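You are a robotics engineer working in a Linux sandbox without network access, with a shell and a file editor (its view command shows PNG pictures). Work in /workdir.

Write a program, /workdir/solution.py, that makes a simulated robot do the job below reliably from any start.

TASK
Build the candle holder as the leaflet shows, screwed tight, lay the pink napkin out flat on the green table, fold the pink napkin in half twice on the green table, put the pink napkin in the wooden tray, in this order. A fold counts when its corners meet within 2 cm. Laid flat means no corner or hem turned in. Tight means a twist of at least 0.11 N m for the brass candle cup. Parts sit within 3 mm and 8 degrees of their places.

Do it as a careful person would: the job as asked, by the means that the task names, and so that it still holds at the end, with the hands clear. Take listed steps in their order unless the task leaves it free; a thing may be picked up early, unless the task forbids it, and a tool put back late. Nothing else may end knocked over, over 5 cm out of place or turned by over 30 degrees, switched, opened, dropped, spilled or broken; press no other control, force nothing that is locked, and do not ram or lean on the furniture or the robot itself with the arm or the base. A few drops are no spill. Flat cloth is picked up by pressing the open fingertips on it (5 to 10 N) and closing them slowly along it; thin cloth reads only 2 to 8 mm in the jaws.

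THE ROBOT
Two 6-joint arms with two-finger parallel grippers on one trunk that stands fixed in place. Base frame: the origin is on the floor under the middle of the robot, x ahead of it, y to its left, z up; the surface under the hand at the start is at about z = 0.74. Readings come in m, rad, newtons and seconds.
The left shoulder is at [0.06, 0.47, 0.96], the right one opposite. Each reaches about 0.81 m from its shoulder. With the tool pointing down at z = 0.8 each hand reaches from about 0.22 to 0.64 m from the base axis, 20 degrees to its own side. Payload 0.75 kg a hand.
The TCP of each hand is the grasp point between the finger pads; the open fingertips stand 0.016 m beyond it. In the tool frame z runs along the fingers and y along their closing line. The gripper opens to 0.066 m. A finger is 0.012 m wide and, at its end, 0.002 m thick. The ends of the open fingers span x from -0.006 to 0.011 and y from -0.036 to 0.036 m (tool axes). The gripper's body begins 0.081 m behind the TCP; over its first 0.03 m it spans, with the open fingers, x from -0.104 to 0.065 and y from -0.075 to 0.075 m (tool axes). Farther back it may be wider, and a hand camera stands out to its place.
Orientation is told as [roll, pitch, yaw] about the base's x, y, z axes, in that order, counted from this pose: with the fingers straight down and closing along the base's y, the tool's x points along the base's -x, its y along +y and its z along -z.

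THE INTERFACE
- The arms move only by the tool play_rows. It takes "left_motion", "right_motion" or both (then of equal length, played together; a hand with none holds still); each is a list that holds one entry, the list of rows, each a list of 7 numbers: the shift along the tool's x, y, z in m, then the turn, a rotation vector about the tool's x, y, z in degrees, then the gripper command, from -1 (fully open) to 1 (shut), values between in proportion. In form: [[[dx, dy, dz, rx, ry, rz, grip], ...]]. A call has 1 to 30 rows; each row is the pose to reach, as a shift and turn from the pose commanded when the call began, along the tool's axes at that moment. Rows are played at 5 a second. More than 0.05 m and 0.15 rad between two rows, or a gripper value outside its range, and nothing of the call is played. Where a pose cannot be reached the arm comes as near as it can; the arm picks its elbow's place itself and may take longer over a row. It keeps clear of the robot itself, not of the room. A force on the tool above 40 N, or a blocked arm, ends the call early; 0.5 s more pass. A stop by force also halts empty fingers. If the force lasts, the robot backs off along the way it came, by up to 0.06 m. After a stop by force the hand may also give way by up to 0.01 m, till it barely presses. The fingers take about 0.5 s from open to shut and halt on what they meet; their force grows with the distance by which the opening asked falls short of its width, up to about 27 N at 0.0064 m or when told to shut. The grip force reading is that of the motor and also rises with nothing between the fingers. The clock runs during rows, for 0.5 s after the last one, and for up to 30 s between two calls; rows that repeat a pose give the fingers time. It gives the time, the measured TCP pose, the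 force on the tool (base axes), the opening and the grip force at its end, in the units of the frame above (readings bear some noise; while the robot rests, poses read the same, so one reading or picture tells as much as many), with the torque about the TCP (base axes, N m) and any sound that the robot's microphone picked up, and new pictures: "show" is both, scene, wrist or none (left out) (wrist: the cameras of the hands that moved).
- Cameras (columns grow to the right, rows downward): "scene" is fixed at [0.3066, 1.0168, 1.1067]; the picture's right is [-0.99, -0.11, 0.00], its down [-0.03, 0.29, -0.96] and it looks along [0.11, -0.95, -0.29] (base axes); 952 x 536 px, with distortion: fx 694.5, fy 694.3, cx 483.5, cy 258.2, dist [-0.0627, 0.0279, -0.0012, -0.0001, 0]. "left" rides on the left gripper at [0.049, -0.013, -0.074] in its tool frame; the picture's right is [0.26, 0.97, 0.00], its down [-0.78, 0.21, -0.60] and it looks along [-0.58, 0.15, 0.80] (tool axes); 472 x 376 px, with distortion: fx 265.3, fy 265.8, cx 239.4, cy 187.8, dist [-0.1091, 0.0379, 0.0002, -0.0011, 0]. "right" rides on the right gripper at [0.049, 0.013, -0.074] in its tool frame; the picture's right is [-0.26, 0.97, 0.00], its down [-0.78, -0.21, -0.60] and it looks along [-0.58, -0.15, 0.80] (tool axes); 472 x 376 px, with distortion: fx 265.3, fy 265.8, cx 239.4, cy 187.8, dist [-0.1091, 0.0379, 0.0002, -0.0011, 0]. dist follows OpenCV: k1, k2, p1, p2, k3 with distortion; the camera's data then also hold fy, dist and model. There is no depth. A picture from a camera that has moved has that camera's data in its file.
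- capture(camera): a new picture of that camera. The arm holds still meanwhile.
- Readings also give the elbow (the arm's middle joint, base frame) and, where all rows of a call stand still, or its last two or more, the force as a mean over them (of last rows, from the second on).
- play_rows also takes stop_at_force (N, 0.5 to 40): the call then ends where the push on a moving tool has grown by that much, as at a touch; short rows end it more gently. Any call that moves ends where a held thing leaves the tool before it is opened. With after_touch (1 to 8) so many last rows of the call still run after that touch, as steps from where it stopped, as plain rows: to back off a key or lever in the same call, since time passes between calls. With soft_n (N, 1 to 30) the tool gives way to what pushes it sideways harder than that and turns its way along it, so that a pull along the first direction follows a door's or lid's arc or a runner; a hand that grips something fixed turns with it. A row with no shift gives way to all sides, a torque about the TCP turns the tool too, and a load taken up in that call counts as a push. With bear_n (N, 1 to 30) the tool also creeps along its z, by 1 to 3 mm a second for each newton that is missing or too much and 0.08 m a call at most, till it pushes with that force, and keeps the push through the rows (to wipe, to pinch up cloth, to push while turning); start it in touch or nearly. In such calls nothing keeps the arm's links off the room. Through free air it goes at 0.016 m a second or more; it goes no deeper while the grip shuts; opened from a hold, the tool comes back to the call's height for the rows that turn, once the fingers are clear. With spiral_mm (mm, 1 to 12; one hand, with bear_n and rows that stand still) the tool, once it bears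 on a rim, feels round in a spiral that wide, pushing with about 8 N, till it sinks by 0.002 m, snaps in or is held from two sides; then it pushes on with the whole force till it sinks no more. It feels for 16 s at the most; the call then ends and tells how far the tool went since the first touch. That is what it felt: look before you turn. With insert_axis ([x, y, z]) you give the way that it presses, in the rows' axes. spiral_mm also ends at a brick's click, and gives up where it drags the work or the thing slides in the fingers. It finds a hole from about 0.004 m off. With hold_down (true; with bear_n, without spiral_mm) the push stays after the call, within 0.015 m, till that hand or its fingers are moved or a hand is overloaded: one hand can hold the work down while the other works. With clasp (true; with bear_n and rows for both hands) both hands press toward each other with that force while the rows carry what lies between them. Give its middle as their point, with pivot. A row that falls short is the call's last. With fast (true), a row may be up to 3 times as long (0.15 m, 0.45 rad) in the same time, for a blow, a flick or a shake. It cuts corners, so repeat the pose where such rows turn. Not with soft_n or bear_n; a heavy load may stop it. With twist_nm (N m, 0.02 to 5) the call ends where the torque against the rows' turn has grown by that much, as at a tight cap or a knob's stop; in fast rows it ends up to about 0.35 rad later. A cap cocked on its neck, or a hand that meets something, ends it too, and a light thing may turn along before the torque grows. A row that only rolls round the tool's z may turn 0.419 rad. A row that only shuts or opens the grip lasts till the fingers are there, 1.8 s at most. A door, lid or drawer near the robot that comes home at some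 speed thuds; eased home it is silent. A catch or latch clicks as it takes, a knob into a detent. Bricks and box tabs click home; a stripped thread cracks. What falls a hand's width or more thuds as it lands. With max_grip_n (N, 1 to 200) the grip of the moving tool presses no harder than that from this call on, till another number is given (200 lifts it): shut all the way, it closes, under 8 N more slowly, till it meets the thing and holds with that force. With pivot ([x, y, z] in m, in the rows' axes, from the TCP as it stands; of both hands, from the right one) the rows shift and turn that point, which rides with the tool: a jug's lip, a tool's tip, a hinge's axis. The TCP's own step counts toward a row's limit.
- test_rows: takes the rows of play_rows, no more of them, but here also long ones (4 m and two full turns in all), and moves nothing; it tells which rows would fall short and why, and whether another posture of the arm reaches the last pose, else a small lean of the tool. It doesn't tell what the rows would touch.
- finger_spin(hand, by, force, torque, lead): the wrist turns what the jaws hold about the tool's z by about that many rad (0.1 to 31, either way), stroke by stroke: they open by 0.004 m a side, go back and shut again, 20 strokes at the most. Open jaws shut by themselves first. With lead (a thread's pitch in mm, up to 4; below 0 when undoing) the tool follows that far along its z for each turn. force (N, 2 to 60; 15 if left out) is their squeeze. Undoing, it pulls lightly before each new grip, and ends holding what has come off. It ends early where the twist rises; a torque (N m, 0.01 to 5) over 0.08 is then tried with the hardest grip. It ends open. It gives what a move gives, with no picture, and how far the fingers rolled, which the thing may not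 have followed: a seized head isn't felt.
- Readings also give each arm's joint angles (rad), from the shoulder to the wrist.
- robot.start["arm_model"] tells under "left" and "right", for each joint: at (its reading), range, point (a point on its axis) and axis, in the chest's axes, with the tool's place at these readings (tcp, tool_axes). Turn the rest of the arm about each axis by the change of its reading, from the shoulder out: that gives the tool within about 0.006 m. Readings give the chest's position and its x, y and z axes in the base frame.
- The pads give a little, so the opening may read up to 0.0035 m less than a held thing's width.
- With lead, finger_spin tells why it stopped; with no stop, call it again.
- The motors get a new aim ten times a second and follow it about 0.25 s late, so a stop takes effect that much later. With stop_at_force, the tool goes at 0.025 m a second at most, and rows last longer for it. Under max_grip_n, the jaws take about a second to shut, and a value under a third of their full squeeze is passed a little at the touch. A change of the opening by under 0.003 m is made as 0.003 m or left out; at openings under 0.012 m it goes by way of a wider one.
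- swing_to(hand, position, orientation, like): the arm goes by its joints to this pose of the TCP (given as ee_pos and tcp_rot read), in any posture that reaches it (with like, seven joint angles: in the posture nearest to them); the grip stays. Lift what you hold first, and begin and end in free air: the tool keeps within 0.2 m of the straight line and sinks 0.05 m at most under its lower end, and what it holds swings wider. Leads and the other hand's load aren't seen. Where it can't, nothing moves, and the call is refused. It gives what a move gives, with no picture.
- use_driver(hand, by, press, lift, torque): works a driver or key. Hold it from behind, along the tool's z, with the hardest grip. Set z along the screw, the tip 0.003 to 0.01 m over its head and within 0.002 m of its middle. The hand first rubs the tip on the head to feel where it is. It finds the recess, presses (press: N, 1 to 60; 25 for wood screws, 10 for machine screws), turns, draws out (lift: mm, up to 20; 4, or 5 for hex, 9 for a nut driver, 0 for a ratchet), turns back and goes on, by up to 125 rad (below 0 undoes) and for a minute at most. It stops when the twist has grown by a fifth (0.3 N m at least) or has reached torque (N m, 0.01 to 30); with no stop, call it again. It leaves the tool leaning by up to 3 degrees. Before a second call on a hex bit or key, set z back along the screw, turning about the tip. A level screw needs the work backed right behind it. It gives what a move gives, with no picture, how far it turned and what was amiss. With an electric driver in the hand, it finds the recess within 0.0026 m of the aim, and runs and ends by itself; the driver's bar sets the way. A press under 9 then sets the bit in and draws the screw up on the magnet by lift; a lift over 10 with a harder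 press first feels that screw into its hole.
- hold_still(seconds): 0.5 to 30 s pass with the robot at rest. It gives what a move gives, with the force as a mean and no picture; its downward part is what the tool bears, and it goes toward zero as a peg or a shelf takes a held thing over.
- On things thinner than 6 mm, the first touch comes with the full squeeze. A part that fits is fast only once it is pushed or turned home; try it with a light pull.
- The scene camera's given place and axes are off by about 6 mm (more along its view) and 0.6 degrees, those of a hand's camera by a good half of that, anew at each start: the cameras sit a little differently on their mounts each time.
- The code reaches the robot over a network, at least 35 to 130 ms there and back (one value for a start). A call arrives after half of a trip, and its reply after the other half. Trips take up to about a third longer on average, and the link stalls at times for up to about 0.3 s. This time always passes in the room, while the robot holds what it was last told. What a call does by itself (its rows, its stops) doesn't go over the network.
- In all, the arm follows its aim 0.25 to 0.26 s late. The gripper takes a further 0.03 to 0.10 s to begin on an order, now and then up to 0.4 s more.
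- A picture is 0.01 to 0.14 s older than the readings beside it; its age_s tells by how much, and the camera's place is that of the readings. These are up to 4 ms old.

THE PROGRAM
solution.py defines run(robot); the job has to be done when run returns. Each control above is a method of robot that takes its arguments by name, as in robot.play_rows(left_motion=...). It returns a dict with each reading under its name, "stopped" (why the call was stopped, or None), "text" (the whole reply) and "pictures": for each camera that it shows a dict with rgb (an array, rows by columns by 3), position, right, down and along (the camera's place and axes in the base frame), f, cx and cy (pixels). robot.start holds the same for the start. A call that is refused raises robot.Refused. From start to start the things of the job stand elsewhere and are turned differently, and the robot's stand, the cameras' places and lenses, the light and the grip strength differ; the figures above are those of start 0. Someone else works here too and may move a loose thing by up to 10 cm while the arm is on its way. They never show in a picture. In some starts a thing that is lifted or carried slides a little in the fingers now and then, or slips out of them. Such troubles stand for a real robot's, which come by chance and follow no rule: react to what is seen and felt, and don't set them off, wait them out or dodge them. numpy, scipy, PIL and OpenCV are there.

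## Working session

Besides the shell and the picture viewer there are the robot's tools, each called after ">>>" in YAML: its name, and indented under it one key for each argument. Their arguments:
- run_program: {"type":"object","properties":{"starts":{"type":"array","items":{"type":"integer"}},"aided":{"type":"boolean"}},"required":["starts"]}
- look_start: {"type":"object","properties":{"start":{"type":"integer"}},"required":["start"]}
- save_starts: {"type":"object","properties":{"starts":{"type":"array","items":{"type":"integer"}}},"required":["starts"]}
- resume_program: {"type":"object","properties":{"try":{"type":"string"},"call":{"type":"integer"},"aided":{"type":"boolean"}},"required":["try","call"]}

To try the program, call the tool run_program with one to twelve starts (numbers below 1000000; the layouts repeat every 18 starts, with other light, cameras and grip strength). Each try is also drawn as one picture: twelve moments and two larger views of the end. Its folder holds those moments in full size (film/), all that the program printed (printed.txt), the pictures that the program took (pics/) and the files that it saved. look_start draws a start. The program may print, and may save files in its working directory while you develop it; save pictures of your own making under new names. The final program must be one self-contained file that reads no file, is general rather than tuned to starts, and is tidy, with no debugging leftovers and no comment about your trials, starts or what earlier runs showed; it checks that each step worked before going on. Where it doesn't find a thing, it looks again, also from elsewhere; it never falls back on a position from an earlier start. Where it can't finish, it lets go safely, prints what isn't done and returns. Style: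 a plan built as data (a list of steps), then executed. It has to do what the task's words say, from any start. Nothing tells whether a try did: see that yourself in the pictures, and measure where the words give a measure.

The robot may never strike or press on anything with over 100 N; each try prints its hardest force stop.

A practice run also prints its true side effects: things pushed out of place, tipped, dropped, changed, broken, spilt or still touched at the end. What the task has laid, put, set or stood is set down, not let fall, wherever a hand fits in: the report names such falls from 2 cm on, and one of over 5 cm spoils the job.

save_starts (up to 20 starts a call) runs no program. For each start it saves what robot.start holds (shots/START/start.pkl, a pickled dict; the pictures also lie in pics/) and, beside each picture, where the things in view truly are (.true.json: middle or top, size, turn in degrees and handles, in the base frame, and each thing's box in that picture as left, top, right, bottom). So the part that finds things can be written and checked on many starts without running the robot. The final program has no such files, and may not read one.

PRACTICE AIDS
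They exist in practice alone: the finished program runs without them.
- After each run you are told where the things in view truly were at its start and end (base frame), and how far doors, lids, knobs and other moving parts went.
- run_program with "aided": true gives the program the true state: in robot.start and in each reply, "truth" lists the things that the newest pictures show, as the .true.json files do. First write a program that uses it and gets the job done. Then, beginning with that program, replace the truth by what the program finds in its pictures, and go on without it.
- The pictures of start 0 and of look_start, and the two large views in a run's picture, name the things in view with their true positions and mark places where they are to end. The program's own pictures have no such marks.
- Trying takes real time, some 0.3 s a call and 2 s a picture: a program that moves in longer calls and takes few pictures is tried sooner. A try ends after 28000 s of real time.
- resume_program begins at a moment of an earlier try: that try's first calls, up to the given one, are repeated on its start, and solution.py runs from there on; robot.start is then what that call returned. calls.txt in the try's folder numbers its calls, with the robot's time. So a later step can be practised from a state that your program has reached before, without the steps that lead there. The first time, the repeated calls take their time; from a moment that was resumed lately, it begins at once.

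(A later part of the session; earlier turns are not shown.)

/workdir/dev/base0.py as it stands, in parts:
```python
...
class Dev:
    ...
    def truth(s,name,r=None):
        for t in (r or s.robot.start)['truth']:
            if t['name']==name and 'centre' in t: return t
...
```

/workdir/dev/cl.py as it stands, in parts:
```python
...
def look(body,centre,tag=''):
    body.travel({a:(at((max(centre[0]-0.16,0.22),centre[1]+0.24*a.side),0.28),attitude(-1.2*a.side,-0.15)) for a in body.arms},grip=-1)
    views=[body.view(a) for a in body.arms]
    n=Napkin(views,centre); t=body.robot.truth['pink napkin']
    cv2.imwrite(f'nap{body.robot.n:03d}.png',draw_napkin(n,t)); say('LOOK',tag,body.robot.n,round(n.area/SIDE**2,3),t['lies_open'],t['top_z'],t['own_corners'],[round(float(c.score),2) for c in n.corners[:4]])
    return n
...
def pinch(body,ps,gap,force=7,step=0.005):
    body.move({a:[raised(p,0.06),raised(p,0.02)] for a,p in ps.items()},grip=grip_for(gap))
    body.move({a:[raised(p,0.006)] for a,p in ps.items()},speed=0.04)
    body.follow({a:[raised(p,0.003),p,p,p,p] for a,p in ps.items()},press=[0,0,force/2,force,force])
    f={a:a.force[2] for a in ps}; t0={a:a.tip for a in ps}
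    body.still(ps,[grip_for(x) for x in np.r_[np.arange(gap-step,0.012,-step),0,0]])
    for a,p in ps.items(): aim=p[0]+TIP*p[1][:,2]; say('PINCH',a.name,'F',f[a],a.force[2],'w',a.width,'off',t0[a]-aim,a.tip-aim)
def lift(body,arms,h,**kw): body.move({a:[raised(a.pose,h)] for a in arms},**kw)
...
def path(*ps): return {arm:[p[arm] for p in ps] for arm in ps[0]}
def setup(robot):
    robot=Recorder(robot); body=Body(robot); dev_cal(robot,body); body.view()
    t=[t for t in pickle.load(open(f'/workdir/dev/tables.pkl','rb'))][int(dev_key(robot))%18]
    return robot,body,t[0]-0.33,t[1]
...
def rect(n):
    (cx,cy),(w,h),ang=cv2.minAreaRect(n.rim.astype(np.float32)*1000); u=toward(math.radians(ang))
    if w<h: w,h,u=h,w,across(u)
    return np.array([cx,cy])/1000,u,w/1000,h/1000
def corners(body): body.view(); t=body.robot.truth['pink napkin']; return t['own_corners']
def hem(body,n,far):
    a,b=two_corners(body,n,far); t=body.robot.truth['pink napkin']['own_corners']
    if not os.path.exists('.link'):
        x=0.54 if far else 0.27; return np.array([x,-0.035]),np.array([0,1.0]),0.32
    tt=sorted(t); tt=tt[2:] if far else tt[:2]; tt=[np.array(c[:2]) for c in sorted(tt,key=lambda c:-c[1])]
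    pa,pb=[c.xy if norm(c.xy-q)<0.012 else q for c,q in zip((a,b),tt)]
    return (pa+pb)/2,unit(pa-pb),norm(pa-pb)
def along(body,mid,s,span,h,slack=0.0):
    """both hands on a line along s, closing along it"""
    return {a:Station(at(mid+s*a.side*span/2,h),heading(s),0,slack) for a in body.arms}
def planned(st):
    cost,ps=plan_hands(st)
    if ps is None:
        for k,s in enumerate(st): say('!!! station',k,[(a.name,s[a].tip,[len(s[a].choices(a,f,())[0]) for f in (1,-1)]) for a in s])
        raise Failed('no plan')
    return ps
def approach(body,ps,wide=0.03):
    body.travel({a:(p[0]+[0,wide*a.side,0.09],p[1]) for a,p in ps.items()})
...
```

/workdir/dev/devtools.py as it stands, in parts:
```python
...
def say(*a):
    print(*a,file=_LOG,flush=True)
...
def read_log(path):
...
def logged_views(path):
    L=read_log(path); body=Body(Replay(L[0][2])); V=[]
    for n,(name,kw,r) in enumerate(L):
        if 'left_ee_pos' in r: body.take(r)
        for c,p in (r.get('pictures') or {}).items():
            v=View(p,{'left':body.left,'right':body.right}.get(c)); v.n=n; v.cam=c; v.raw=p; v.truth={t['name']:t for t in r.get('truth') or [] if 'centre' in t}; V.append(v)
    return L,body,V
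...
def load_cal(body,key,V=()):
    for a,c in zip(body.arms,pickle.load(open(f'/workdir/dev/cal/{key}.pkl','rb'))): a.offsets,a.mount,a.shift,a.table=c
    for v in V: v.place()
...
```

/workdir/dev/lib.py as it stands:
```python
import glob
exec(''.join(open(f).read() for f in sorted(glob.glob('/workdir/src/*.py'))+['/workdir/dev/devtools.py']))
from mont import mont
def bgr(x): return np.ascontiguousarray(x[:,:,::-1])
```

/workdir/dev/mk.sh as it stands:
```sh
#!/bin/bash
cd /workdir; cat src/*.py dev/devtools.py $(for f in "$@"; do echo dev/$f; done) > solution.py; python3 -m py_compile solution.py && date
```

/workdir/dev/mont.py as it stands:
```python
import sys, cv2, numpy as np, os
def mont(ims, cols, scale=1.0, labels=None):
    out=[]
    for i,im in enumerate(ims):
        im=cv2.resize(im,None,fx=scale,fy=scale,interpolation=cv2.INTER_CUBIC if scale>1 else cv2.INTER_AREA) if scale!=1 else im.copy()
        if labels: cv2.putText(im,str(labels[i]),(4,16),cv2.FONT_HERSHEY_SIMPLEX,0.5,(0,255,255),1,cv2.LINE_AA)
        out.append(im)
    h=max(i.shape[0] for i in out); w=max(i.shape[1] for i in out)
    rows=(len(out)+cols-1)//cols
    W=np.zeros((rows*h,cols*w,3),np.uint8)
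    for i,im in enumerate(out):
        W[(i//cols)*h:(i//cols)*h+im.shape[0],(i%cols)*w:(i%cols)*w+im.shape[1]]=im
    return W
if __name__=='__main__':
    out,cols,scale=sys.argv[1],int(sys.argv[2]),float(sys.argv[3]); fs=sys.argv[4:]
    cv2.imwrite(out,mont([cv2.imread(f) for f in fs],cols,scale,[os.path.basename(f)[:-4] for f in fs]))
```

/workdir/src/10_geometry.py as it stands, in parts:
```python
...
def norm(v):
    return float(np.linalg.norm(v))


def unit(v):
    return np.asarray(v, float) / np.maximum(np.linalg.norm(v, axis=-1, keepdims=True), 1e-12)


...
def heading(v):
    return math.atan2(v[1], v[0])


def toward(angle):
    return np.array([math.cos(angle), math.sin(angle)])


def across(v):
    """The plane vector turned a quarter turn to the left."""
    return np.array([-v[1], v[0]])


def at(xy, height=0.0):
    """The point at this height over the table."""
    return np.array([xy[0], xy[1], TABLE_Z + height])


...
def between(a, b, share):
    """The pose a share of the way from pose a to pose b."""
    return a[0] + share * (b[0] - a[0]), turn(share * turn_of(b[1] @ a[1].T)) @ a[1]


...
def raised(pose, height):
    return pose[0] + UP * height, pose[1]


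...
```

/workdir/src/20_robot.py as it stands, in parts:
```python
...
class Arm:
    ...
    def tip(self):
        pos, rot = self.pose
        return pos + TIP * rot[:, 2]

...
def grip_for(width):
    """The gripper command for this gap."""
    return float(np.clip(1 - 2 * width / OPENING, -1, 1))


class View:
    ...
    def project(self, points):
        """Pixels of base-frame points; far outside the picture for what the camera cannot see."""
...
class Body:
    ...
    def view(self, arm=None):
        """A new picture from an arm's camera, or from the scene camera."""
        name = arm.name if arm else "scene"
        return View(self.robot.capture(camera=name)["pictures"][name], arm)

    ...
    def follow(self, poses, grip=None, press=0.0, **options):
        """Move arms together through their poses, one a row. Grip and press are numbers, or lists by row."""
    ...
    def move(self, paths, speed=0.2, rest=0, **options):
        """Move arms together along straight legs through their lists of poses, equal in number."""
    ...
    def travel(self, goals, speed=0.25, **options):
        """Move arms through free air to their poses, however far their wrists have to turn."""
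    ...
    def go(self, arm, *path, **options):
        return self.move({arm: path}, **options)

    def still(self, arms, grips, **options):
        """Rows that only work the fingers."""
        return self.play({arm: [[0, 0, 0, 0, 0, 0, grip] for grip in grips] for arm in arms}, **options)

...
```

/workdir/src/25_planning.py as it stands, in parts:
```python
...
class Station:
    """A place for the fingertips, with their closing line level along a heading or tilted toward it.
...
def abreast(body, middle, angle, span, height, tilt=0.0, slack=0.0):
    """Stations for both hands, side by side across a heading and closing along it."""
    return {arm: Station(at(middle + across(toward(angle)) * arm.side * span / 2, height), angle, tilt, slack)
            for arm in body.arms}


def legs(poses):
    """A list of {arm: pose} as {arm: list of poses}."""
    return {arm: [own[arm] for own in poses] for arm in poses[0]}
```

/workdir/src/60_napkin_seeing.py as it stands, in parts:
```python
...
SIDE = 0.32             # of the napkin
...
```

>>> resume_program:
  try: "013_start11"
  call: 69
  aided: true

```text
start 11: the program ran to its end; ended at 186 s after 47 calls; force stops 0; side effects: none; picture: runs/014_start11/film.png
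truly, at the start (base frame, m): birch foot middle [0.439, 0.361, 0.769], turned 174.0 degrees; teal leaf collar middle [0.303, 0.368, 0.746], turned 88.0 degrees; red berry ring middle [0.379, 0.206, 0.746], turned 72.0 degrees; brass drip dish middle [0.559, 0.246, 0.745], turned 171.0 degrees; short red candle middle [0.303, 0.463, 0.777], turned 33.0 degrees; brass candle cup middle [0.573, 0.148, 0.755], turned 120.0 degrees; pink napkin middle [0.395, 0.024, 0.756], its own corners [[0.436, 0.031, 0.741], [0.473, -0.026, 0.748], [0.392, -0.087, 0.741], [0.309, 0.135, 0.741]], 31% lying open; green table top [0.555, 0.0, 0.74], turned -90.0 degrees; wooden tray top [0.422, -0.355, 0.745], turned -86.0 degrees; wooden tray middle [0.422, -0.355, 0.754], turned -86.0 degrees
truly, at the end (base frame, m): birch foot middle [0.439, 0.361, 0.769], turned 174.0 degrees; teal leaf collar middle [0.303, 0.368, 0.746], turned 88.0 degrees; red berry ring middle [0.379, 0.206, 0.746], turned 72.0 degrees; brass drip dish middle [0.559, 0.246, 0.745], turned 171.0 degrees; short red candle middle [0.303, 0.463, 0.777], turned 33.0 degrees; brass candle cup middle [0.573, 0.148, 0.755], turned 120.0 degrees; pink napkin middle [0.479, -0.044, 0.742], its own corners [[0.646, 0.114, 0.741], [0.609, -0.201, 0.741], [0.362, -0.208, 0.741], [0.397, 0.108, 0.741]], 80% lying open; green table top [0.555, 0.0, 0.74], turned -90.0 degrees; wooden tray top [0.422, -0.355, 0.745], turned -86.0 degrees; wooden tray middle [0.422, -0.355, 0.754], turned -86.0 degrees; twine roll middle [0.385, -0.6, 0.759], turned -90.0 degrees
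```

```bash
cd /workdir; R=$(ls runs | tail -1); grep -E '^(PINCH|W |LOOK|DRAG|!!)' runs/$R/dev.txt | cut -c1-200; grep -n 'capture left' runs/$R/dev.txt | tr '\n' ' '; python3 dev/mont.py v/a.png 4 0.6 runs/$R/nap*.png
```

```text
LOOK begin 4 0.799 0.8 0.758 [[0.569, 0.127, 0.741], [0.598, -0.187, 0.741], [0.354, -0.19, 0.741], [0.373, 0.125, 0.741]] [0.58, 0.48, 0.32, 0.22]
PINCH left F 11.4 11.26 w 0.0152 off [-0.0005  0.0004 -0.0006] [-0.001  -0.002  -0.0001]
PINCH right F 17.8 16.17 w 0.016 off [0.0018 0.0009 0.0025] [0.0018 0.0075 0.003 ]
W 0.0023 0.0015
W hang [[0.394, 0.083, 1.064], [0.385, -0.189, 1.066], [0.356, -0.195, 0.814], [0.389, 0.123, 0.83]]
W shaken 0.04 0.0023 0.0015 [[0.396, 0.083, 1.069], [0.387, -0.186, 1.079], [0.347, -0.195, 0.818], [0.389, 0.123, 0.835]]
W shaken 0.08 0.0023 0.0015 [[0.448, 0.083, 1.078], [0.462, -0.185, 1.089], [0.438, -0.194, 0.83], [0.405, 0.127, 0.842]]
W [[0.616, 0.06, 0.778], [0.612, -0.158, 0.785], [0.386, -0.201, 0.741], [0.387, 0.116, 0.741]]
DRAG spread [array([-0.0182,  0.0209, -0.0018]), array([-0.0192, -0.0173, -0.001 ])]
LOOK far 29 0.741 0.74 0.759 [[0.594, 0.124, 0.741], [0.584, -0.195, 0.742], [0.386, -0.201, 0.741], [0.388, 0.116, 0.741]] [0.48, 0.33, 0.31, 0.01]
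DRAG left [  8.4 -11.    7.8] [-0.0301  0.0433  0.0006] [-0.0333  0.0528]
DRAG right [-12.5   1.9  17. ] [ 0.0192 -0.0174  0.0001] [ 0.0333 -0.0528]
LOOK diag 38 0.801 0.82 0.748 [[0.624, 0.077, 0.741], [0.605, -0.239, 0.741], [0.361, -0.192, 0.741], [0.387, 0.12, 0.741]] [0.81, 0.68, 0.38, 0.37]
DRAG left [  9.7 -11.9   9.4] [0.0245 0.0165 0.0008] [0.0407 0.0416]
DRAG right [ 6.8  7.  13.4] [-0.0347 -0.0313  0.0002] [-0.0407 -0.0416]
LOOK diag 47 0.77 0.8 0.754 [[0.646, 0.114, 0.741], [0.609, -0.201, 0.741], [0.362, -0.208, 0.741], [0.397, 0.108, 0.741]] [0.58, 0.37, 0.33, 0.27]
3:  [3] capture left 26:  [19] capture left 31:  [23] capture left 33:  [25] capture left 37:  [28] capture left 49:  [37] capture left 61:  [46] capture left 
```

View /workdir/v/a.png

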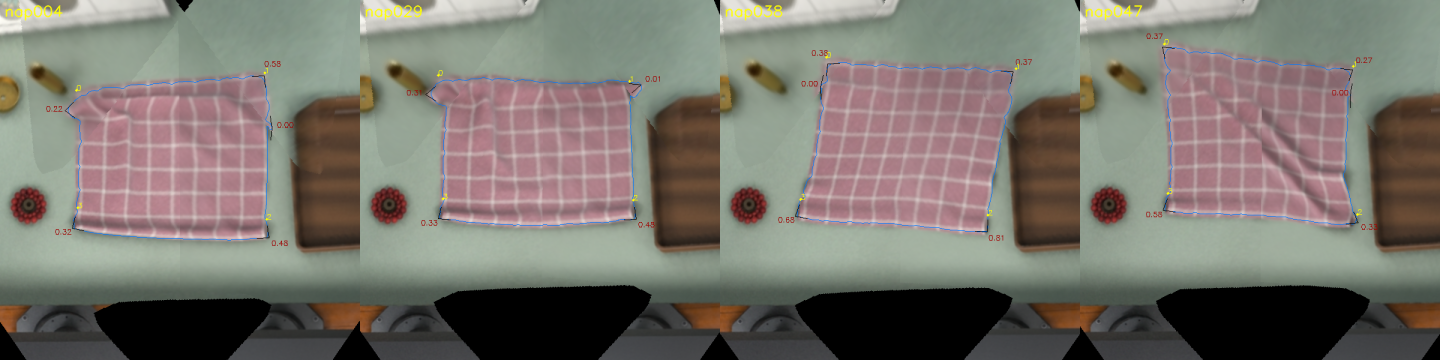

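```bash
cd /workdir; python3 - <<'E'
import sys; sys.path.insert(0,'/workdir/dev')
from lib import *
L,body,V=logged_views('/workdir/runs/014_start11'); load_cal(body,'11',V); ims=[]
for v in V:
    if v.n in (37,38):
        c=v.project(at((0.36,0.08 if v.cam=='left' else -0.16))).astype(int); x,y=np.clip(c,[90,70],[472-90,376-70])
        ims.append(cv2.resize(bgr(v.rgb)[y-70:y+70,x-90:x+90],None,fx=3.5,fy=3.5,interpolation=cv2.INTER_CUBIC))
for v in V:
    if v.cam=='scene' and 5<v.n<22:
        t=v.truth['pink napkin']['own_corners']; c=v.project(np.array(t[3])).astype(int); x,y=c; print(v.n,c)
        ims.append(cv2.resize(bgr(v.rgb)[y-40:y+30,x-45:x+45],None,fx=7,fy=7,interpolation=cv2.INTER_CUBIC))
cv2.imwrite('/workdir/v/a.png',mont(ims,3,0.75))
E
```

```text
12 [509 233]
14 [509 230]
16 [498 225]
20 [510 283]
```

View /workdir/v/a.png

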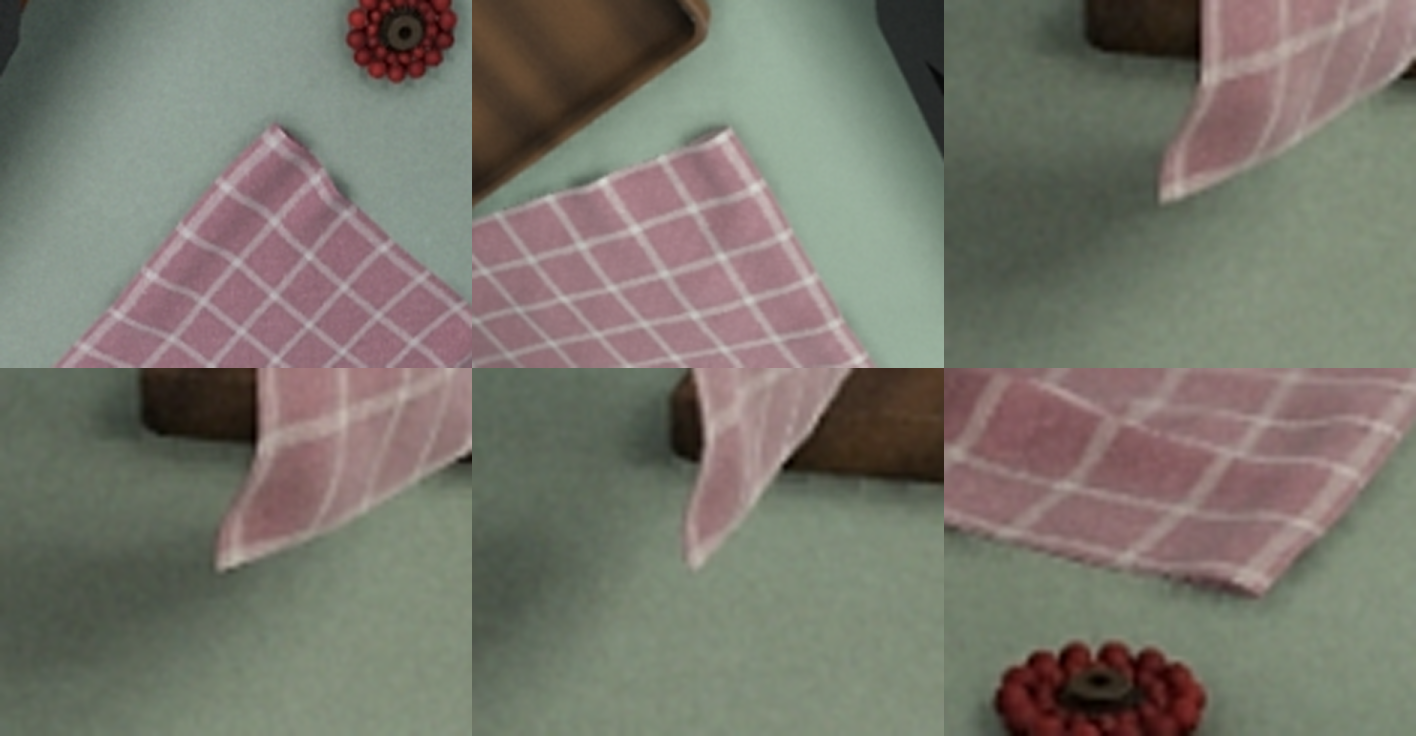

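```bash
cd /workdir; cat > dev/x7.py <<'E'
def pass_along(body,n,far,gap,y0,xs,xe,inset=0.008):
    mid,s,w=hem(body,n,far); out=-across(s)*(1 if far else -1); Y=np.array([0,1.0]); X=np.array([1.0,0])*(1 if far else -1)
    span=w-2*inset-gap; held=SIDE-2*inset-2*gap-0.004; end=np.array([xe,y0]); start=np.array([xs,y0])
    A=lambda *a:along(body,*a); H=0.26
    st=[A(mid-out*0.01,s,span,0.001),A(mid-out*0.02,s,held,0.06,0.45),A((mid+start)/2,Y,held,0.27,0.6),A(start,Y,held,H+0.06,0.6),
        A(start,Y,held,H+0.02,0.3),A(start+X*0.08,Y,held,H,0.3),A(start+X*0.16,Y,held,H-0.025,0.3),A((start+X*0.16+end)/2,Y,held,0.13,0.3),A(end,Y,held,0.02,0.0),A(end+X*0.003,Y,held-0.026,0.001),A(end+X*0.04,Y,held+gap+0.03,0.001)]
    ps=planned(st)
    for a in body.arms:
        ridge=ps[0][a][1].T@np.r_[-out,0]
        for k in (4,5,6):
            ln=0.31-0.032*(1+(ps[k][a][1]@ridge)[2]); ps[k][a]=raised(ps[k][a],ln-H); say('W len',a.name,k,round(ln,3))
    approach(body,ps[0]); pinch(body,ps[0],gap)
    body.move(legs(ps[1:2]),speed=0.1,grip=1); say('W',body.left.width,body.right.width)
    body.move(legs(ps[2:5]),speed=0.15,rest=4); say('W hang',corners(body))
    body.move(legs(ps[5:7]),speed=0.12); say('W touch',corners(body))
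    body.move(legs(ps[7:9]),speed=0.15); body.view(body.left); say('W',corners(body))
    body.move(legs(ps[9:10]),speed=0.05); body.follow({a:[p,p] for a,p in ps[9].items()},press=[1,2]); body.view(body.left)
    ws=np.linspace(0.014,0.05,6); t0={a:a.tip for a in body.arms}
    body.follow({a:[between(ps[9][a],ps[10][a],k/8) for k in range(1,9)] for a in body.arms},grip=[grip_for(x) for x in [*ws,0.05,0.05]],press=2); body.view(body.left)
    say('DRAG spread',[(a.tip-t0[a],a.force[2],a.tip[2]) for a in body.arms])
    lift(body,body.arms,0.07,speed=0.1)
def run(robot):
    robot,body,front,y0=setup(robot); L,R=body.arms; y0-=0.045; centre=np.array([0.45,y0])
    n=look(body,centre,'begin')
    pass_along(body,n,True,0.035,y0,0.235,0.575); n=look(body,centre,'far')
E
dev/mk.sh cl.py x7.py; python3 dev/fake.py 008_start11 38,39 | grep -E '!!!|Error|len' | cut -c1-200 | sort | uniq -c; tail -1 runs/014_start11/calls.txt
```

```text
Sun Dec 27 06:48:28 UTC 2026
      1 W len left 4 0.275
      1 W len left 5 0.275
      1 W len left 6 0.275
      1 W len right 4 0.278
      1 W len right 5 0.278
      1 W len right 6 0.278
116 186.1 s capture
```

>>> resume_program:
  try: "014_start11"
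  call: 116
  aided: true

```text
start 11: the program ran to its end; ended at 221 s after 26 calls; force stops 0; side effects: none; picture: runs/015_start11/film.png
truly, at the start (base frame, m): birch foot middle [0.439, 0.361, 0.769], turned 174.0 degrees; teal leaf collar middle [0.303, 0.368, 0.746], turned 88.0 degrees; red berry ring middle [0.379, 0.206, 0.746], turned 72.0 degrees; brass drip dish middle [0.559, 0.246, 0.745], turned 171.0 degrees; short red candle middle [0.303, 0.463, 0.777], turned 33.0 degrees; brass candle cup middle [0.573, 0.148, 0.755], turned 120.0 degrees; pink napkin middle [0.395, 0.024, 0.756], its own corners [[0.436, 0.031, 0.741], [0.473, -0.026, 0.748], [0.392, -0.087, 0.741], [0.309, 0.135, 0.741]], 31% lying open; green table top [0.555, 0.0, 0.74], turned -90.0 degrees; wooden tray top [0.422, -0.355, 0.745], turned -86.0 degrees; wooden tray middle [0.422, -0.355, 0.754], turned -86.0 degrees
truly, at the end (base frame, m): birch foot middle [0.439, 0.361, 0.769], turned 174.0 degrees; teal leaf collar middle [0.303, 0.368, 0.746], turned 88.0 degrees; red berry ring middle [0.379, 0.206, 0.746], turned 72.0 degrees; brass drip dish middle [0.559, 0.246, 0.745], turned 171.0 degrees; short red candle middle [0.303, 0.463, 0.777], turned 33.0 degrees; brass candle cup middle [0.573, 0.149, 0.755], turned 120.0 degrees; pink napkin middle [0.485, -0.05, 0.744], its own corners [[0.62, 0.115, 0.741], [0.613, -0.178, 0.741], [0.375, -0.24, 0.741], [0.309, 0.076, 0.742]], 82% lying open; green table top [0.555, 0.0, 0.74], turned -90.0 degrees; wooden tray top [0.422, -0.355, 0.745], turned -86.0 degrees; wooden tray middle [0.422, -0.355, 0.754], turned -86.0 degrees; twine roll middle [0.385, -0.6, 0.759], turned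 -90.0 degrees
```

```bash
cd /workdir; cat > dev/rep2.sh <<'E'
#!/bin/bash
# text + maps + all left/scene pictures between looks of the last run
cd /workdir; R=${1:-$(ls runs | tail -1)}; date; grep -E '^(PINCH|W |LOOK|DRAG|!!)' runs/$R/dev.txt | cut -c1-200
python3 - $R <<'P'
import sys; sys.path.insert(0,'/workdir/dev')
from lib import *
R=sys.argv[1]; L=read_log('/workdir/runs/'+R); ims=[cv2.resize(cv2.imread(f)[60:538],(472,376)) for f in sorted(glob.glob(f'/workdir/runs/{R}/nap*.png'))][1:]
for n in range(2,len(L)):
    for c,p in (L[n][2].get('pictures') or {}).items():
        im=bgr(p['rgb'])
        if c=='scene': ims.append(cv2.resize(im[60:380,250:650],(472,376),interpolation=cv2.INTER_CUBIC))
        elif c=='left' and not (n+1<len(L) and 'right' in (L[n+1][2].get('pictures') or {})): ims.append(im)
cv2.imwrite('/workdir/v/a.png',mont(ims,4,0.7))
P
E
chmod +x dev/rep2.sh; dev/rep2.sh
```

```text
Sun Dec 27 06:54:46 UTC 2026
LOOK begin 4 0.778 0.8 0.754 [[0.646, 0.114, 0.741], [0.609, -0.201, 0.741], [0.362, -0.208, 0.741], [0.397, 0.108, 0.741]] [0.67, 0.48, 0.44, 0.41]
W len left 4 0.26
W len left 5 0.26
W len left 6 0.26
W len right 4 0.272
W len right 5 0.272
W len right 6 0.272
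PINCH left F 9.5 10.11 w 0.0148 off [0.0009 0.     0.0009] [-0.0008 -0.0026  0.0014]
PINCH right F 19.8 17.83 w 0.0156 off [ 0.0024 -0.0004  0.0024] [0.0048 0.0017 0.0029]
W 0.0015 0.0015
W hang [[0.25, 0.093, 1.017], [0.237, -0.188, 1.026], [0.191, -0.235, 0.779], [0.208, 0.084, 0.746]]
W touch [[0.414, 0.069, 0.969], [0.405, -0.177, 1.0], [0.396, -0.23, 0.758], [0.304, 0.068, 0.741]]
W [[0.607, 0.056, 0.757], [0.6, -0.165, 0.786], [0.392, -0.239, 0.741], [0.306, 0.069, 0.742]]
DRAG spread [(array([ 0.0143,  0.0198, -0.0003]), np.float64(13.9), np.float64(0.7427661394522326)), (array([ 0.019 , -0.0216, -0.0003]), np.float64(16.3), np.float64(0.7439738520023634))]
LOOK far 26 0.846 0.82 0.767 [[0.62, 0.115, 0.741], [0.613, -0.178, 0.741], [0.375, -0.24, 0.741], [0.309, 0.076, 0.742]] [0.94, 0.11, 0.06, 0.04]
```

View /workdir/v/a.png

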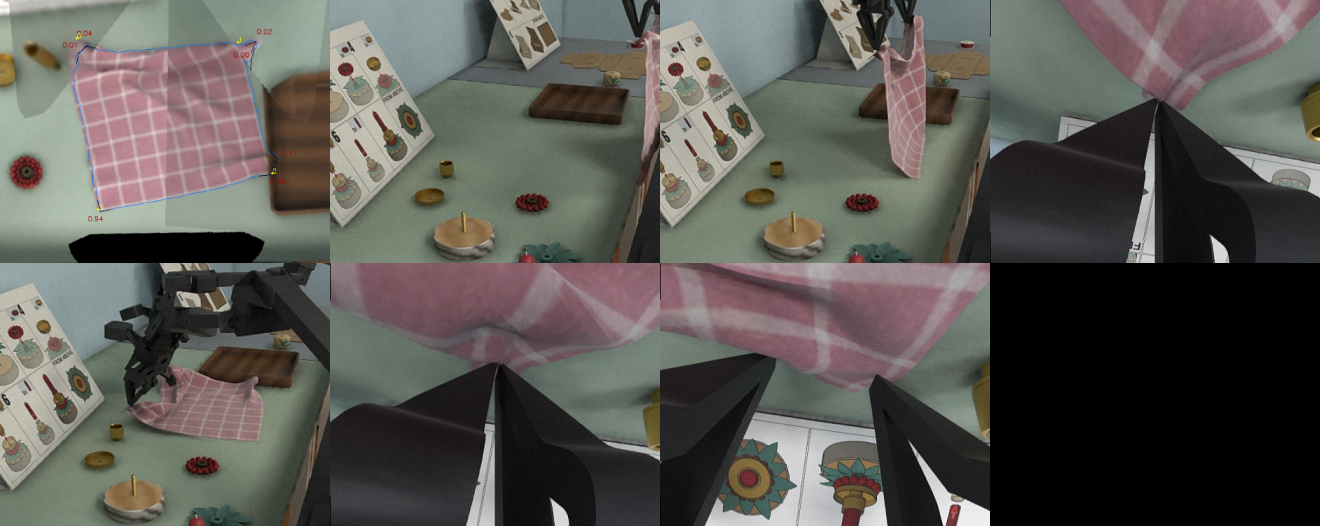

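```bash
cd /workdir; cat >> dev/cl.py <<'E'
def true_quad(body):
    t=[np.array(c[:2]) for c in sorted(body.robot.truth['pink napkin']['own_corners'])]
    return sorted(t[:2],key=lambda c:-c[1])+sorted(t[2:],key=lambda c:-c[1])
def pull(body,froms,tos,force=2):
    st=[{a:Station(at(p[a],0.001),math.pi/2,0,0.3) for a in body.arms} for p in (froms,tos)]
    ps=planned(st); approach(body,ps[0])
    body.move({a:[raised(p,0.02)] for a,p in ps[0].items()},grip=1)
    body.move({a:[raised(p,0.006)] for a,p in ps[0].items()},speed=0.04)
    body.follow({a:[raised(p,0.002),p,p] for a,p in ps[0].items()},press=[0,force/2,force])
    for k in range(3):
        body.move(legs(ps[1:]),speed=0.06,press=force)
        miss=[ps[1][a][0]-a.pos for a in body.arms]; say('DRAG',k,miss,[round(a.force[2]) for a in body.arms])
        if max(norm(m[:2]) for m in miss)<0.004: break
    lift(body,body.arms,0.06,speed=0.1)
def square_up(body,centre,k,angle=0):
    nl,nr,fl,fr=true_quad(body); L,R=body.arms; x=toward(angle)*0.16; y=across(x)
    (a,ta),(b,tb)=((fl,centre+x+y),(nr,centre-x-y)) if k==0 else ((nl,centre-x+y),(fr,centre+x-y))
    d=unit(a-b); e=unit(ta-tb)
    pull(body,{L:a-d*0.016,R:b+d*0.016},{L:ta-e*0.014,R:tb+e*0.014})
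def fold(body,c,a0,sep,e,a1,tl,slack):
    A=lambda *a:abreast(body,*a); nn=toward(a1)
    st=[A(c,a0,sep,0.001),A(c,a0,sep,0.18,0,0.9),A(e+nn*0.14,a1,sep,0.175,0,0.9),A(e+nn*0.08,a1,sep,0.125,tl/2,0.9),A(e,a1,sep,0.015,tl,slack)]
    ps=planned(st)
    approach(body,ps[0],0.08)
    pinch(body,ps[0],0.045)
    body.move(legs([{a:raised(p,0.03) for a,p in ps[0].items()}]+ps[1:3]),speed=0.12,grip=1,rest=3); say('W',body.left.width,body.right.width,corners(body))
    body.move(legs(ps[3:]),speed=0.12)
    body.still(body.arms,[0.4,0]); body.move({a:[(a.pos+np.r_[-nn*0.015,0.07],a.rot)] for a in body.arms},speed=0.1)
    body.travel({a:(a.pos+[0,0.08*a.side,0.04],a.rot) for a in body.arms})
E
cat > dev/x8.py <<'E'
def run(robot):
    robot,body,front,y0=setup(robot); L,R=body.arms; centre=np.array([0.45,-0.04])
    n=look(body,centre,'begin')
    for k in (0,1,0,1):
        square_up(body,centre,k); n=look(body,centre,'sq')
        if n.area/SIDE**2>0.975: break
    nl,nr,fl,fr=true_quad(body); s=unit(nl+fl-nr-fr); nn=-across(s); c=(nl+nr+fl+fr)/4; sep=norm(nl+fl-nr-fr)/2-0.032
    phi=math.radians(-15); c1=np.array([0.435,-0.045])
    fold(body,c,heading(nn),sep,c1-toward(phi)*0.08,phi,0.5,0.0)
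    n=look(body,c1,'fold1'); c,u,w,h=rect(n); u=u*np.sign(u[1]); say('W rect',c,u,w,h); sep=h-0.032
    if not os.path.exists('.link'): c,u,sep=c1,across(toward(phi)),0.128
    fold(body,c,heading(u),sep,c-u*0.08,heading(u),0.4,0.9)
    n=look(body,c1,'fold2'); body.view()
E
dev/mk.sh cl.py x8.py; python3 dev/fake.py 008_start11 38,39 2>&1| grep -E '!!!|Error|len' | cut -c1-200 | sort | uniq -c; tail -1 runs/015_start11/calls.txt; grep -E 'rt=' runs/007_start11/dev.txt | head -8 | cut -c1-40;  grep -E 'rt=' runs/006_start4/dev.txt | head -12 | cut -c1-40
```

```text
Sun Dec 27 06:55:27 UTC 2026
142 220.8 s capture
  [2] t=3.4 rt=5 play_rows  l:13 [0.2415
  [5] t=7.0 rt=11 play_rows  l:10 [0.305
  [6] t=10.6 rt=16 play_rows  r:15 [0.40
  [7] t=11.8 rt=19 play_rows  r:2 [0.403
  [8] t=12.6 rt=24 play_rows  r:1 [0.407
  [9] t=13.4 rt=29 play_rows  r:1 [0.405
  [10] t=14.6 rt=36 play_rows {'bear_n':
  [11] t=25.2 rt=106 play_rows {'bear_n'
  [1] t=2.5 rt=4 play_rows  l:9 [0.2797,
  [4] t=5.2 rt=11 play_rows  l:10 [0.300
  [7] t=7.8 rt=18 play_rows  l:9 [0.458,
  [10] t=10.7 rt=25 play_rows  l:11 [0.4
  [12] t=13.8 rt=31 play_rows  l:12 [0.4
  [14] t=17.3 rt=37 play_rows  l:14 [0.3
  [16] t=19.4 rt=44 play_rows  l:7 [0.32
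  [18] t=22.1 rt=48 play_rows  l:10 [0.3
  [21] t=24.2 rt=53 play_rows  r:7 [0.40
  [23] t=26.1 rt=58 play_rows  r:6 [0.39
  [25] t=29.3 rt=62 play_rows  r:13 [0.4
  [27] t=31.9 rt=67 play_rows  l:9 [0.30
```

>>> resume_program:
  try: "015_start11"
  call: 142
  aided: true

```text
start 11: the program ran to its end; ended at 322 s after 52 calls; force stops 0; side effects: none; picture: runs/016_start11/film.png
truly, at the start (base frame, m): birch foot middle [0.439, 0.361, 0.769], turned 174.0 degrees; teal leaf collar middle [0.303, 0.368, 0.746], turned 88.0 degrees; red berry ring middle [0.379, 0.206, 0.746], turned 72.0 degrees; brass drip dish middle [0.559, 0.246, 0.745], turned 171.0 degrees; short red candle middle [0.303, 0.463, 0.777], turned 33.0 degrees; brass candle cup middle [0.573, 0.148, 0.755], turned 120.0 degrees; pink napkin middle [0.395, 0.024, 0.756], its own corners [[0.436, 0.031, 0.741], [0.473, -0.026, 0.748], [0.392, -0.087, 0.741], [0.309, 0.135, 0.741]], 31% lying open; green table top [0.555, 0.0, 0.74], turned -90.0 degrees; wooden tray top [0.422, -0.355, 0.745], turned -86.0 degrees; wooden tray middle [0.422, -0.355, 0.754], turned -86.0 degrees
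truly, at the end (base frame, m): birch foot middle [0.439, 0.361, 0.769], turned 174.0 degrees; teal leaf collar middle [0.303, 0.368, 0.746], turned 88.0 degrees; red berry ring middle [0.379, 0.206, 0.746], turned 72.0 degrees; brass drip dish middle [0.559, 0.246, 0.745], turned 171.0 degrees; short red candle middle [0.303, 0.463, 0.777], turned 33.0 degrees; brass candle cup middle [0.573, 0.149, 0.755], turned 120.0 degrees; pink napkin middle [0.379, -0.042, 0.753], its own corners [[0.485, 0.006, 0.741], [0.474, -0.051, 0.741], [0.399, -0.052, 0.741], [0.41, 0.025, 0.741]], 27% lying open; green table top [0.555, 0.0, 0.74], turned -90.0 degrees; wooden tray top [0.422, -0.355, 0.745], turned -86.0 degrees; wooden tray middle [0.422, -0.355, 0.754], turned -86.0 degrees; twine roll middle [0.385, -0.6, 0.759], turned -90.0 degrees
```

```bash
cd /workdir; dev/rep2.sh
```

```text
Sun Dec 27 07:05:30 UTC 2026
LOOK begin 4 0.843 0.82 0.767 [[0.62, 0.115, 0.741], [0.613, -0.178, 0.741], [0.375, -0.24, 0.741], [0.309, 0.076, 0.742]] [0.95, 0.15, 0.1, 0.08]
DRAG 0 [array([-0.0006,  0.0003, -0.0018]), array([-0.0032,  0.001 , -0.001 ])] [1, 2]
LOOK sq 13 0.923 0.91 0.76 [[0.62, 0.109, 0.741], [0.613, -0.188, 0.741], [0.291, -0.205, 0.741], [0.303, 0.112, 0.742]] [0.94, 0.81, 0.53, 0.02]
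DRAG 0 [array([-0.0049, -0.0001,  0.0012]), array([-0.0004, -0.0085, -0.0025])] [0, 2]
DRAG 1 [array([ 0.0008, -0.0024,  0.001 ]), array([ 0.0004, -0.0031, -0.0027])] [-3, 2]
LOOK sq 23 0.998 0.99 0.753 [[0.613, 0.113, 0.741], [0.608, -0.202, 0.741], [0.284, -0.198, 0.741], [0.291, 0.128, 0.743]] [0.8, 0.71, 0.42, 0.04]
PINCH left F 8.0 9.79 w 0.0019 off [ 0.0003  0.0003 -0.002 ] [-0.0004 -0.0004 -0.0018]
PINCH right F 14.1 14.01 w 0.0023 off [0.0009 0.0013 0.0012] [ 0.0025 -0.0002  0.0013]
W 0.0019 0.0023 [[0.553, 0.093, 0.775], [0.463, -0.212, 0.762], [0.456, -0.216, 0.76], [0.549, 0.097, 0.77]]
LOOK fold1 37 0.518 0.51 0.755 [[0.517, 0.092, 0.748], [0.442, -0.208, 0.742], [0.437, -0.213, 0.741], [0.519, 0.104, 0.741]] [0.9, 0.89, 0.6, 0.04]
W rect [ 0.3998 -0.0337] [0.2708 0.9626] 0.3344794616699219 0.1684233856201172
PINCH left F 10.6 12.22 w 0.0046 off [-0.0006 -0.0041  0.0017] [ 0.0019 -0.0024  0.0015]
PINCH right F 13.5 12.72 w 0.0019 off [0.001  0.0019 0.0021] [0.0026 0.0025 0.0019]
W 0.0023 0.0019 [[0.495, 0.022, 0.771], [0.481, -0.003, 0.766], [0.401, -0.045, 0.741], [0.41, 0.025, 0.741]]
LOOK fold2 51 0.249 0.27 0.779 [[0.485, 0.006, 0.741], [0.474, -0.051, 0.741], [0.399, -0.052, 0.741], [0.41, 0.025, 0.741]] [0.82, 0.59, 0.42, 0.19]
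```

View /workdir/v/a.png

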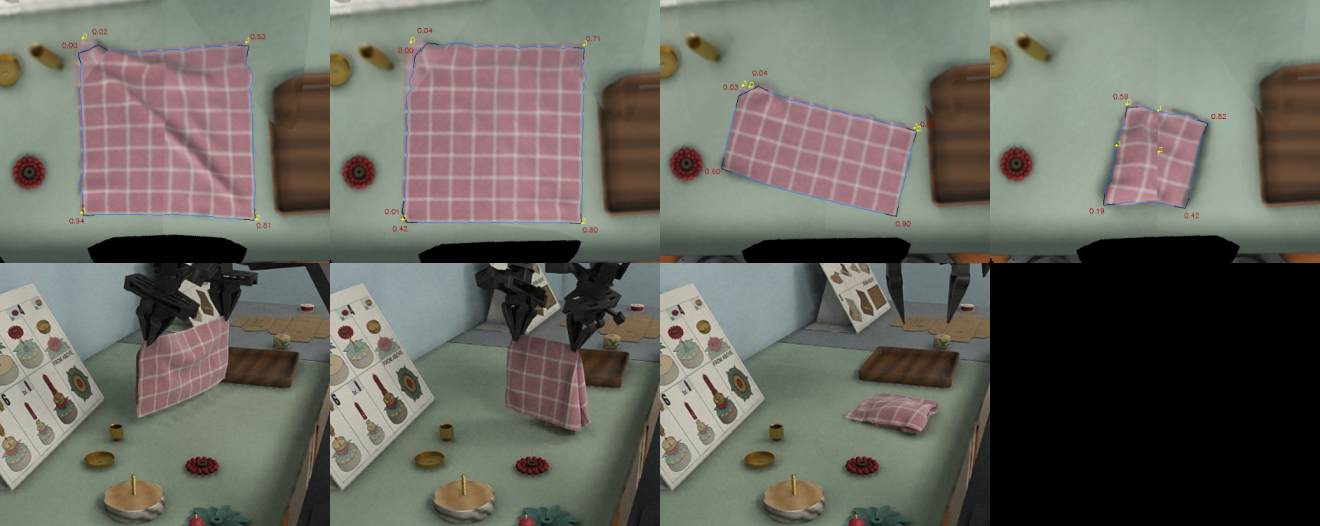

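```bash
cd /workdir; cat > dev/x9.py <<'E'
def run(robot):
    robot,body,front,y0=setup(robot); L,R=body.arms
    a,b=np.array([0.518,0.098]),np.array([0.44,-0.21]); s=unit(a-b); out=-across(s); mid=(a+b)/2
    for gap,force,inset,cross in ((0.06,7,0.016,0),(0.06,16,0.016,0),(0.06,7,0.002,0),(0.06,2,0.016,0),(0.06,7,0.016,1)):
        xy=mid-out*inset; p=planned([{R:Station(at(xy,0.001),heading(out if cross else s))}])[0]
        approach(body,p,0); pinch(body,p,gap,force); body.go(R,raised(p[R],0.05),speed=0.1,grip=1,rest=1)
        body.view(L); say('W',gap,force,inset,cross,R.width,corners(body),robot.truth['pink napkin']['centre'])
        body.go(R,raised(p[R],0.003),speed=0.08); body.follow({R:[p[R]]*2},press=[2,4]); body.still([R],[grip_for(x) for x in (0.015,0.03,0.045,0.06,0.066)]); lift(body,[R],0.06)
    look(body,mid,'end')
E
dev/mk.sh cl.py x9.py; python3 dev/fake.py 008_start11 38,39 2>&1| grep -E '!!!|Error|len' | cut -c1-200 | sort | uniq -c; sed -n 177,180p runs/016_start11/calls.txt
```

```text
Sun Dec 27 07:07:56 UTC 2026
177 280.4 s play_rows
178 280.5 s capture
179 280.7 s capture
180 284.3 s play_rows
```

>>> resume_program:
  try: "016_start11"
  call: 179
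  aided: true

```text
start 11: the program ran to its end; ended at 409 s after 64 calls; force stops 0; side effects: none; picture: runs/017_start11/film.png
truly, at the start (base frame, m): birch foot middle [0.439, 0.361, 0.769], turned 174.0 degrees; teal leaf collar middle [0.303, 0.368, 0.746], turned 88.0 degrees; red berry ring middle [0.379, 0.206, 0.746], turned 72.0 degrees; brass drip dish middle [0.559, 0.246, 0.745], turned 171.0 degrees; short red candle middle [0.303, 0.463, 0.777], turned 33.0 degrees; brass candle cup middle [0.573, 0.148, 0.755], turned 120.0 degrees; pink napkin middle [0.395, 0.024, 0.756], its own corners [[0.436, 0.031, 0.741], [0.473, -0.026, 0.748], [0.392, -0.087, 0.741], [0.309, 0.135, 0.741]], 31% lying open; green table top [0.555, 0.0, 0.74], turned -90.0 degrees; wooden tray top [0.422, -0.355, 0.745], turned -86.0 degrees; wooden tray middle [0.422, -0.355, 0.754], turned -86.0 degrees
truly, at the end (base frame, m): birch foot middle [0.439, 0.361, 0.769], turned 174.0 degrees; teal leaf collar middle [0.303, 0.368, 0.746], turned 88.0 degrees; red berry ring middle [0.379, 0.206, 0.746], turned 72.0 degrees; brass drip dish middle [0.559, 0.246, 0.745], turned 171.0 degrees; short red candle middle [0.303, 0.463, 0.777], turned 33.0 degrees; brass candle cup middle [0.573, 0.149, 0.755], turned 120.0 degrees; pink napkin middle [0.428, -0.055, 0.746], its own corners [[0.54, 0.037, 0.743], [0.493, -0.187, 0.742], [0.501, -0.183, 0.741], [0.535, 0.017, 0.741]], 42% lying open; green table top [0.555, 0.0, 0.74], turned -90.0 degrees; wooden tray top [0.422, -0.355, 0.745], turned -86.0 degrees; wooden tray middle [0.422, -0.355, 0.754], turned -86.0 degrees; twine roll middle [0.385, -0.6, 0.759], turned -90.0 degrees
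```

```bash
cd /workdir; dev/rep2.sh
```

```text
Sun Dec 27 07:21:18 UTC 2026
PINCH right F 19.6 18.4 w 0.0281 off [-0.0006  0.0014  0.0016] [0.001  0.0023 0.0022]
W 0.06 7 0.016 0 0.0 [[0.529, 0.078, 0.745], [0.463, -0.195, 0.743], [0.459, -0.202, 0.741], [0.53, 0.089, 0.741]] [0.417, -0.038, 0.742]
PINCH right F 26.0 23.55 w 0.0076 off [0.0033 0.0042 0.002 ] [0.004  0.0097 0.0022]
W 0.06 16 0.016 0 0.0038 [[0.53, 0.045, 0.744], [0.489, -0.147, 0.743], [0.485, -0.17, 0.741], [0.531, 0.067, 0.741]] [0.419, -0.038, 0.748]
PINCH right F 19.7 17.66 w 0.0068 off [0.0011 0.0041 0.0023] [0.0044 0.0056 0.0025]
W 0.06 7 0.002 0 0.0046 [[0.534, -0.026, 0.743], [0.499, -0.139, 0.742], [0.508, -0.141, 0.741], [0.54, 0.001, 0.741]] [0.428, -0.05, 0.758]
PINCH right F 13.5 11.66 w 0.0068 off [0.0013 0.0021 0.0018] [0.0023 0.0045 0.0018]
W 0.06 2 0.016 0 0.0068 [[0.54, -0.033, 0.742], [0.507, -0.136, 0.743], [0.518, -0.134, 0.741], [0.536, -0.035, 0.741]] [0.432, -0.055, 0.76]
PINCH right F 18.9 17.54 w 0.0091 off [0.0028 0.0021 0.0018] [0.0003 0.0068 0.0019]
W 0.06 7 0.016 1 0.0084 [[0.551, 0.025, 0.741], [0.492, -0.198, 0.742], [0.5, -0.197, 0.741], [0.545, 0.003, 0.741]] [0.439, -0.066, 0.749]
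LOOK end 64 0.413 0.42 0.78 [[0.54, 0.037, 0.743], [0.493, -0.187, 0.742], [0.501, -0.183, 0.741], [0.535, 0.017, 0.741]] [0.82, 0.71, 0.54, 0.39]
```

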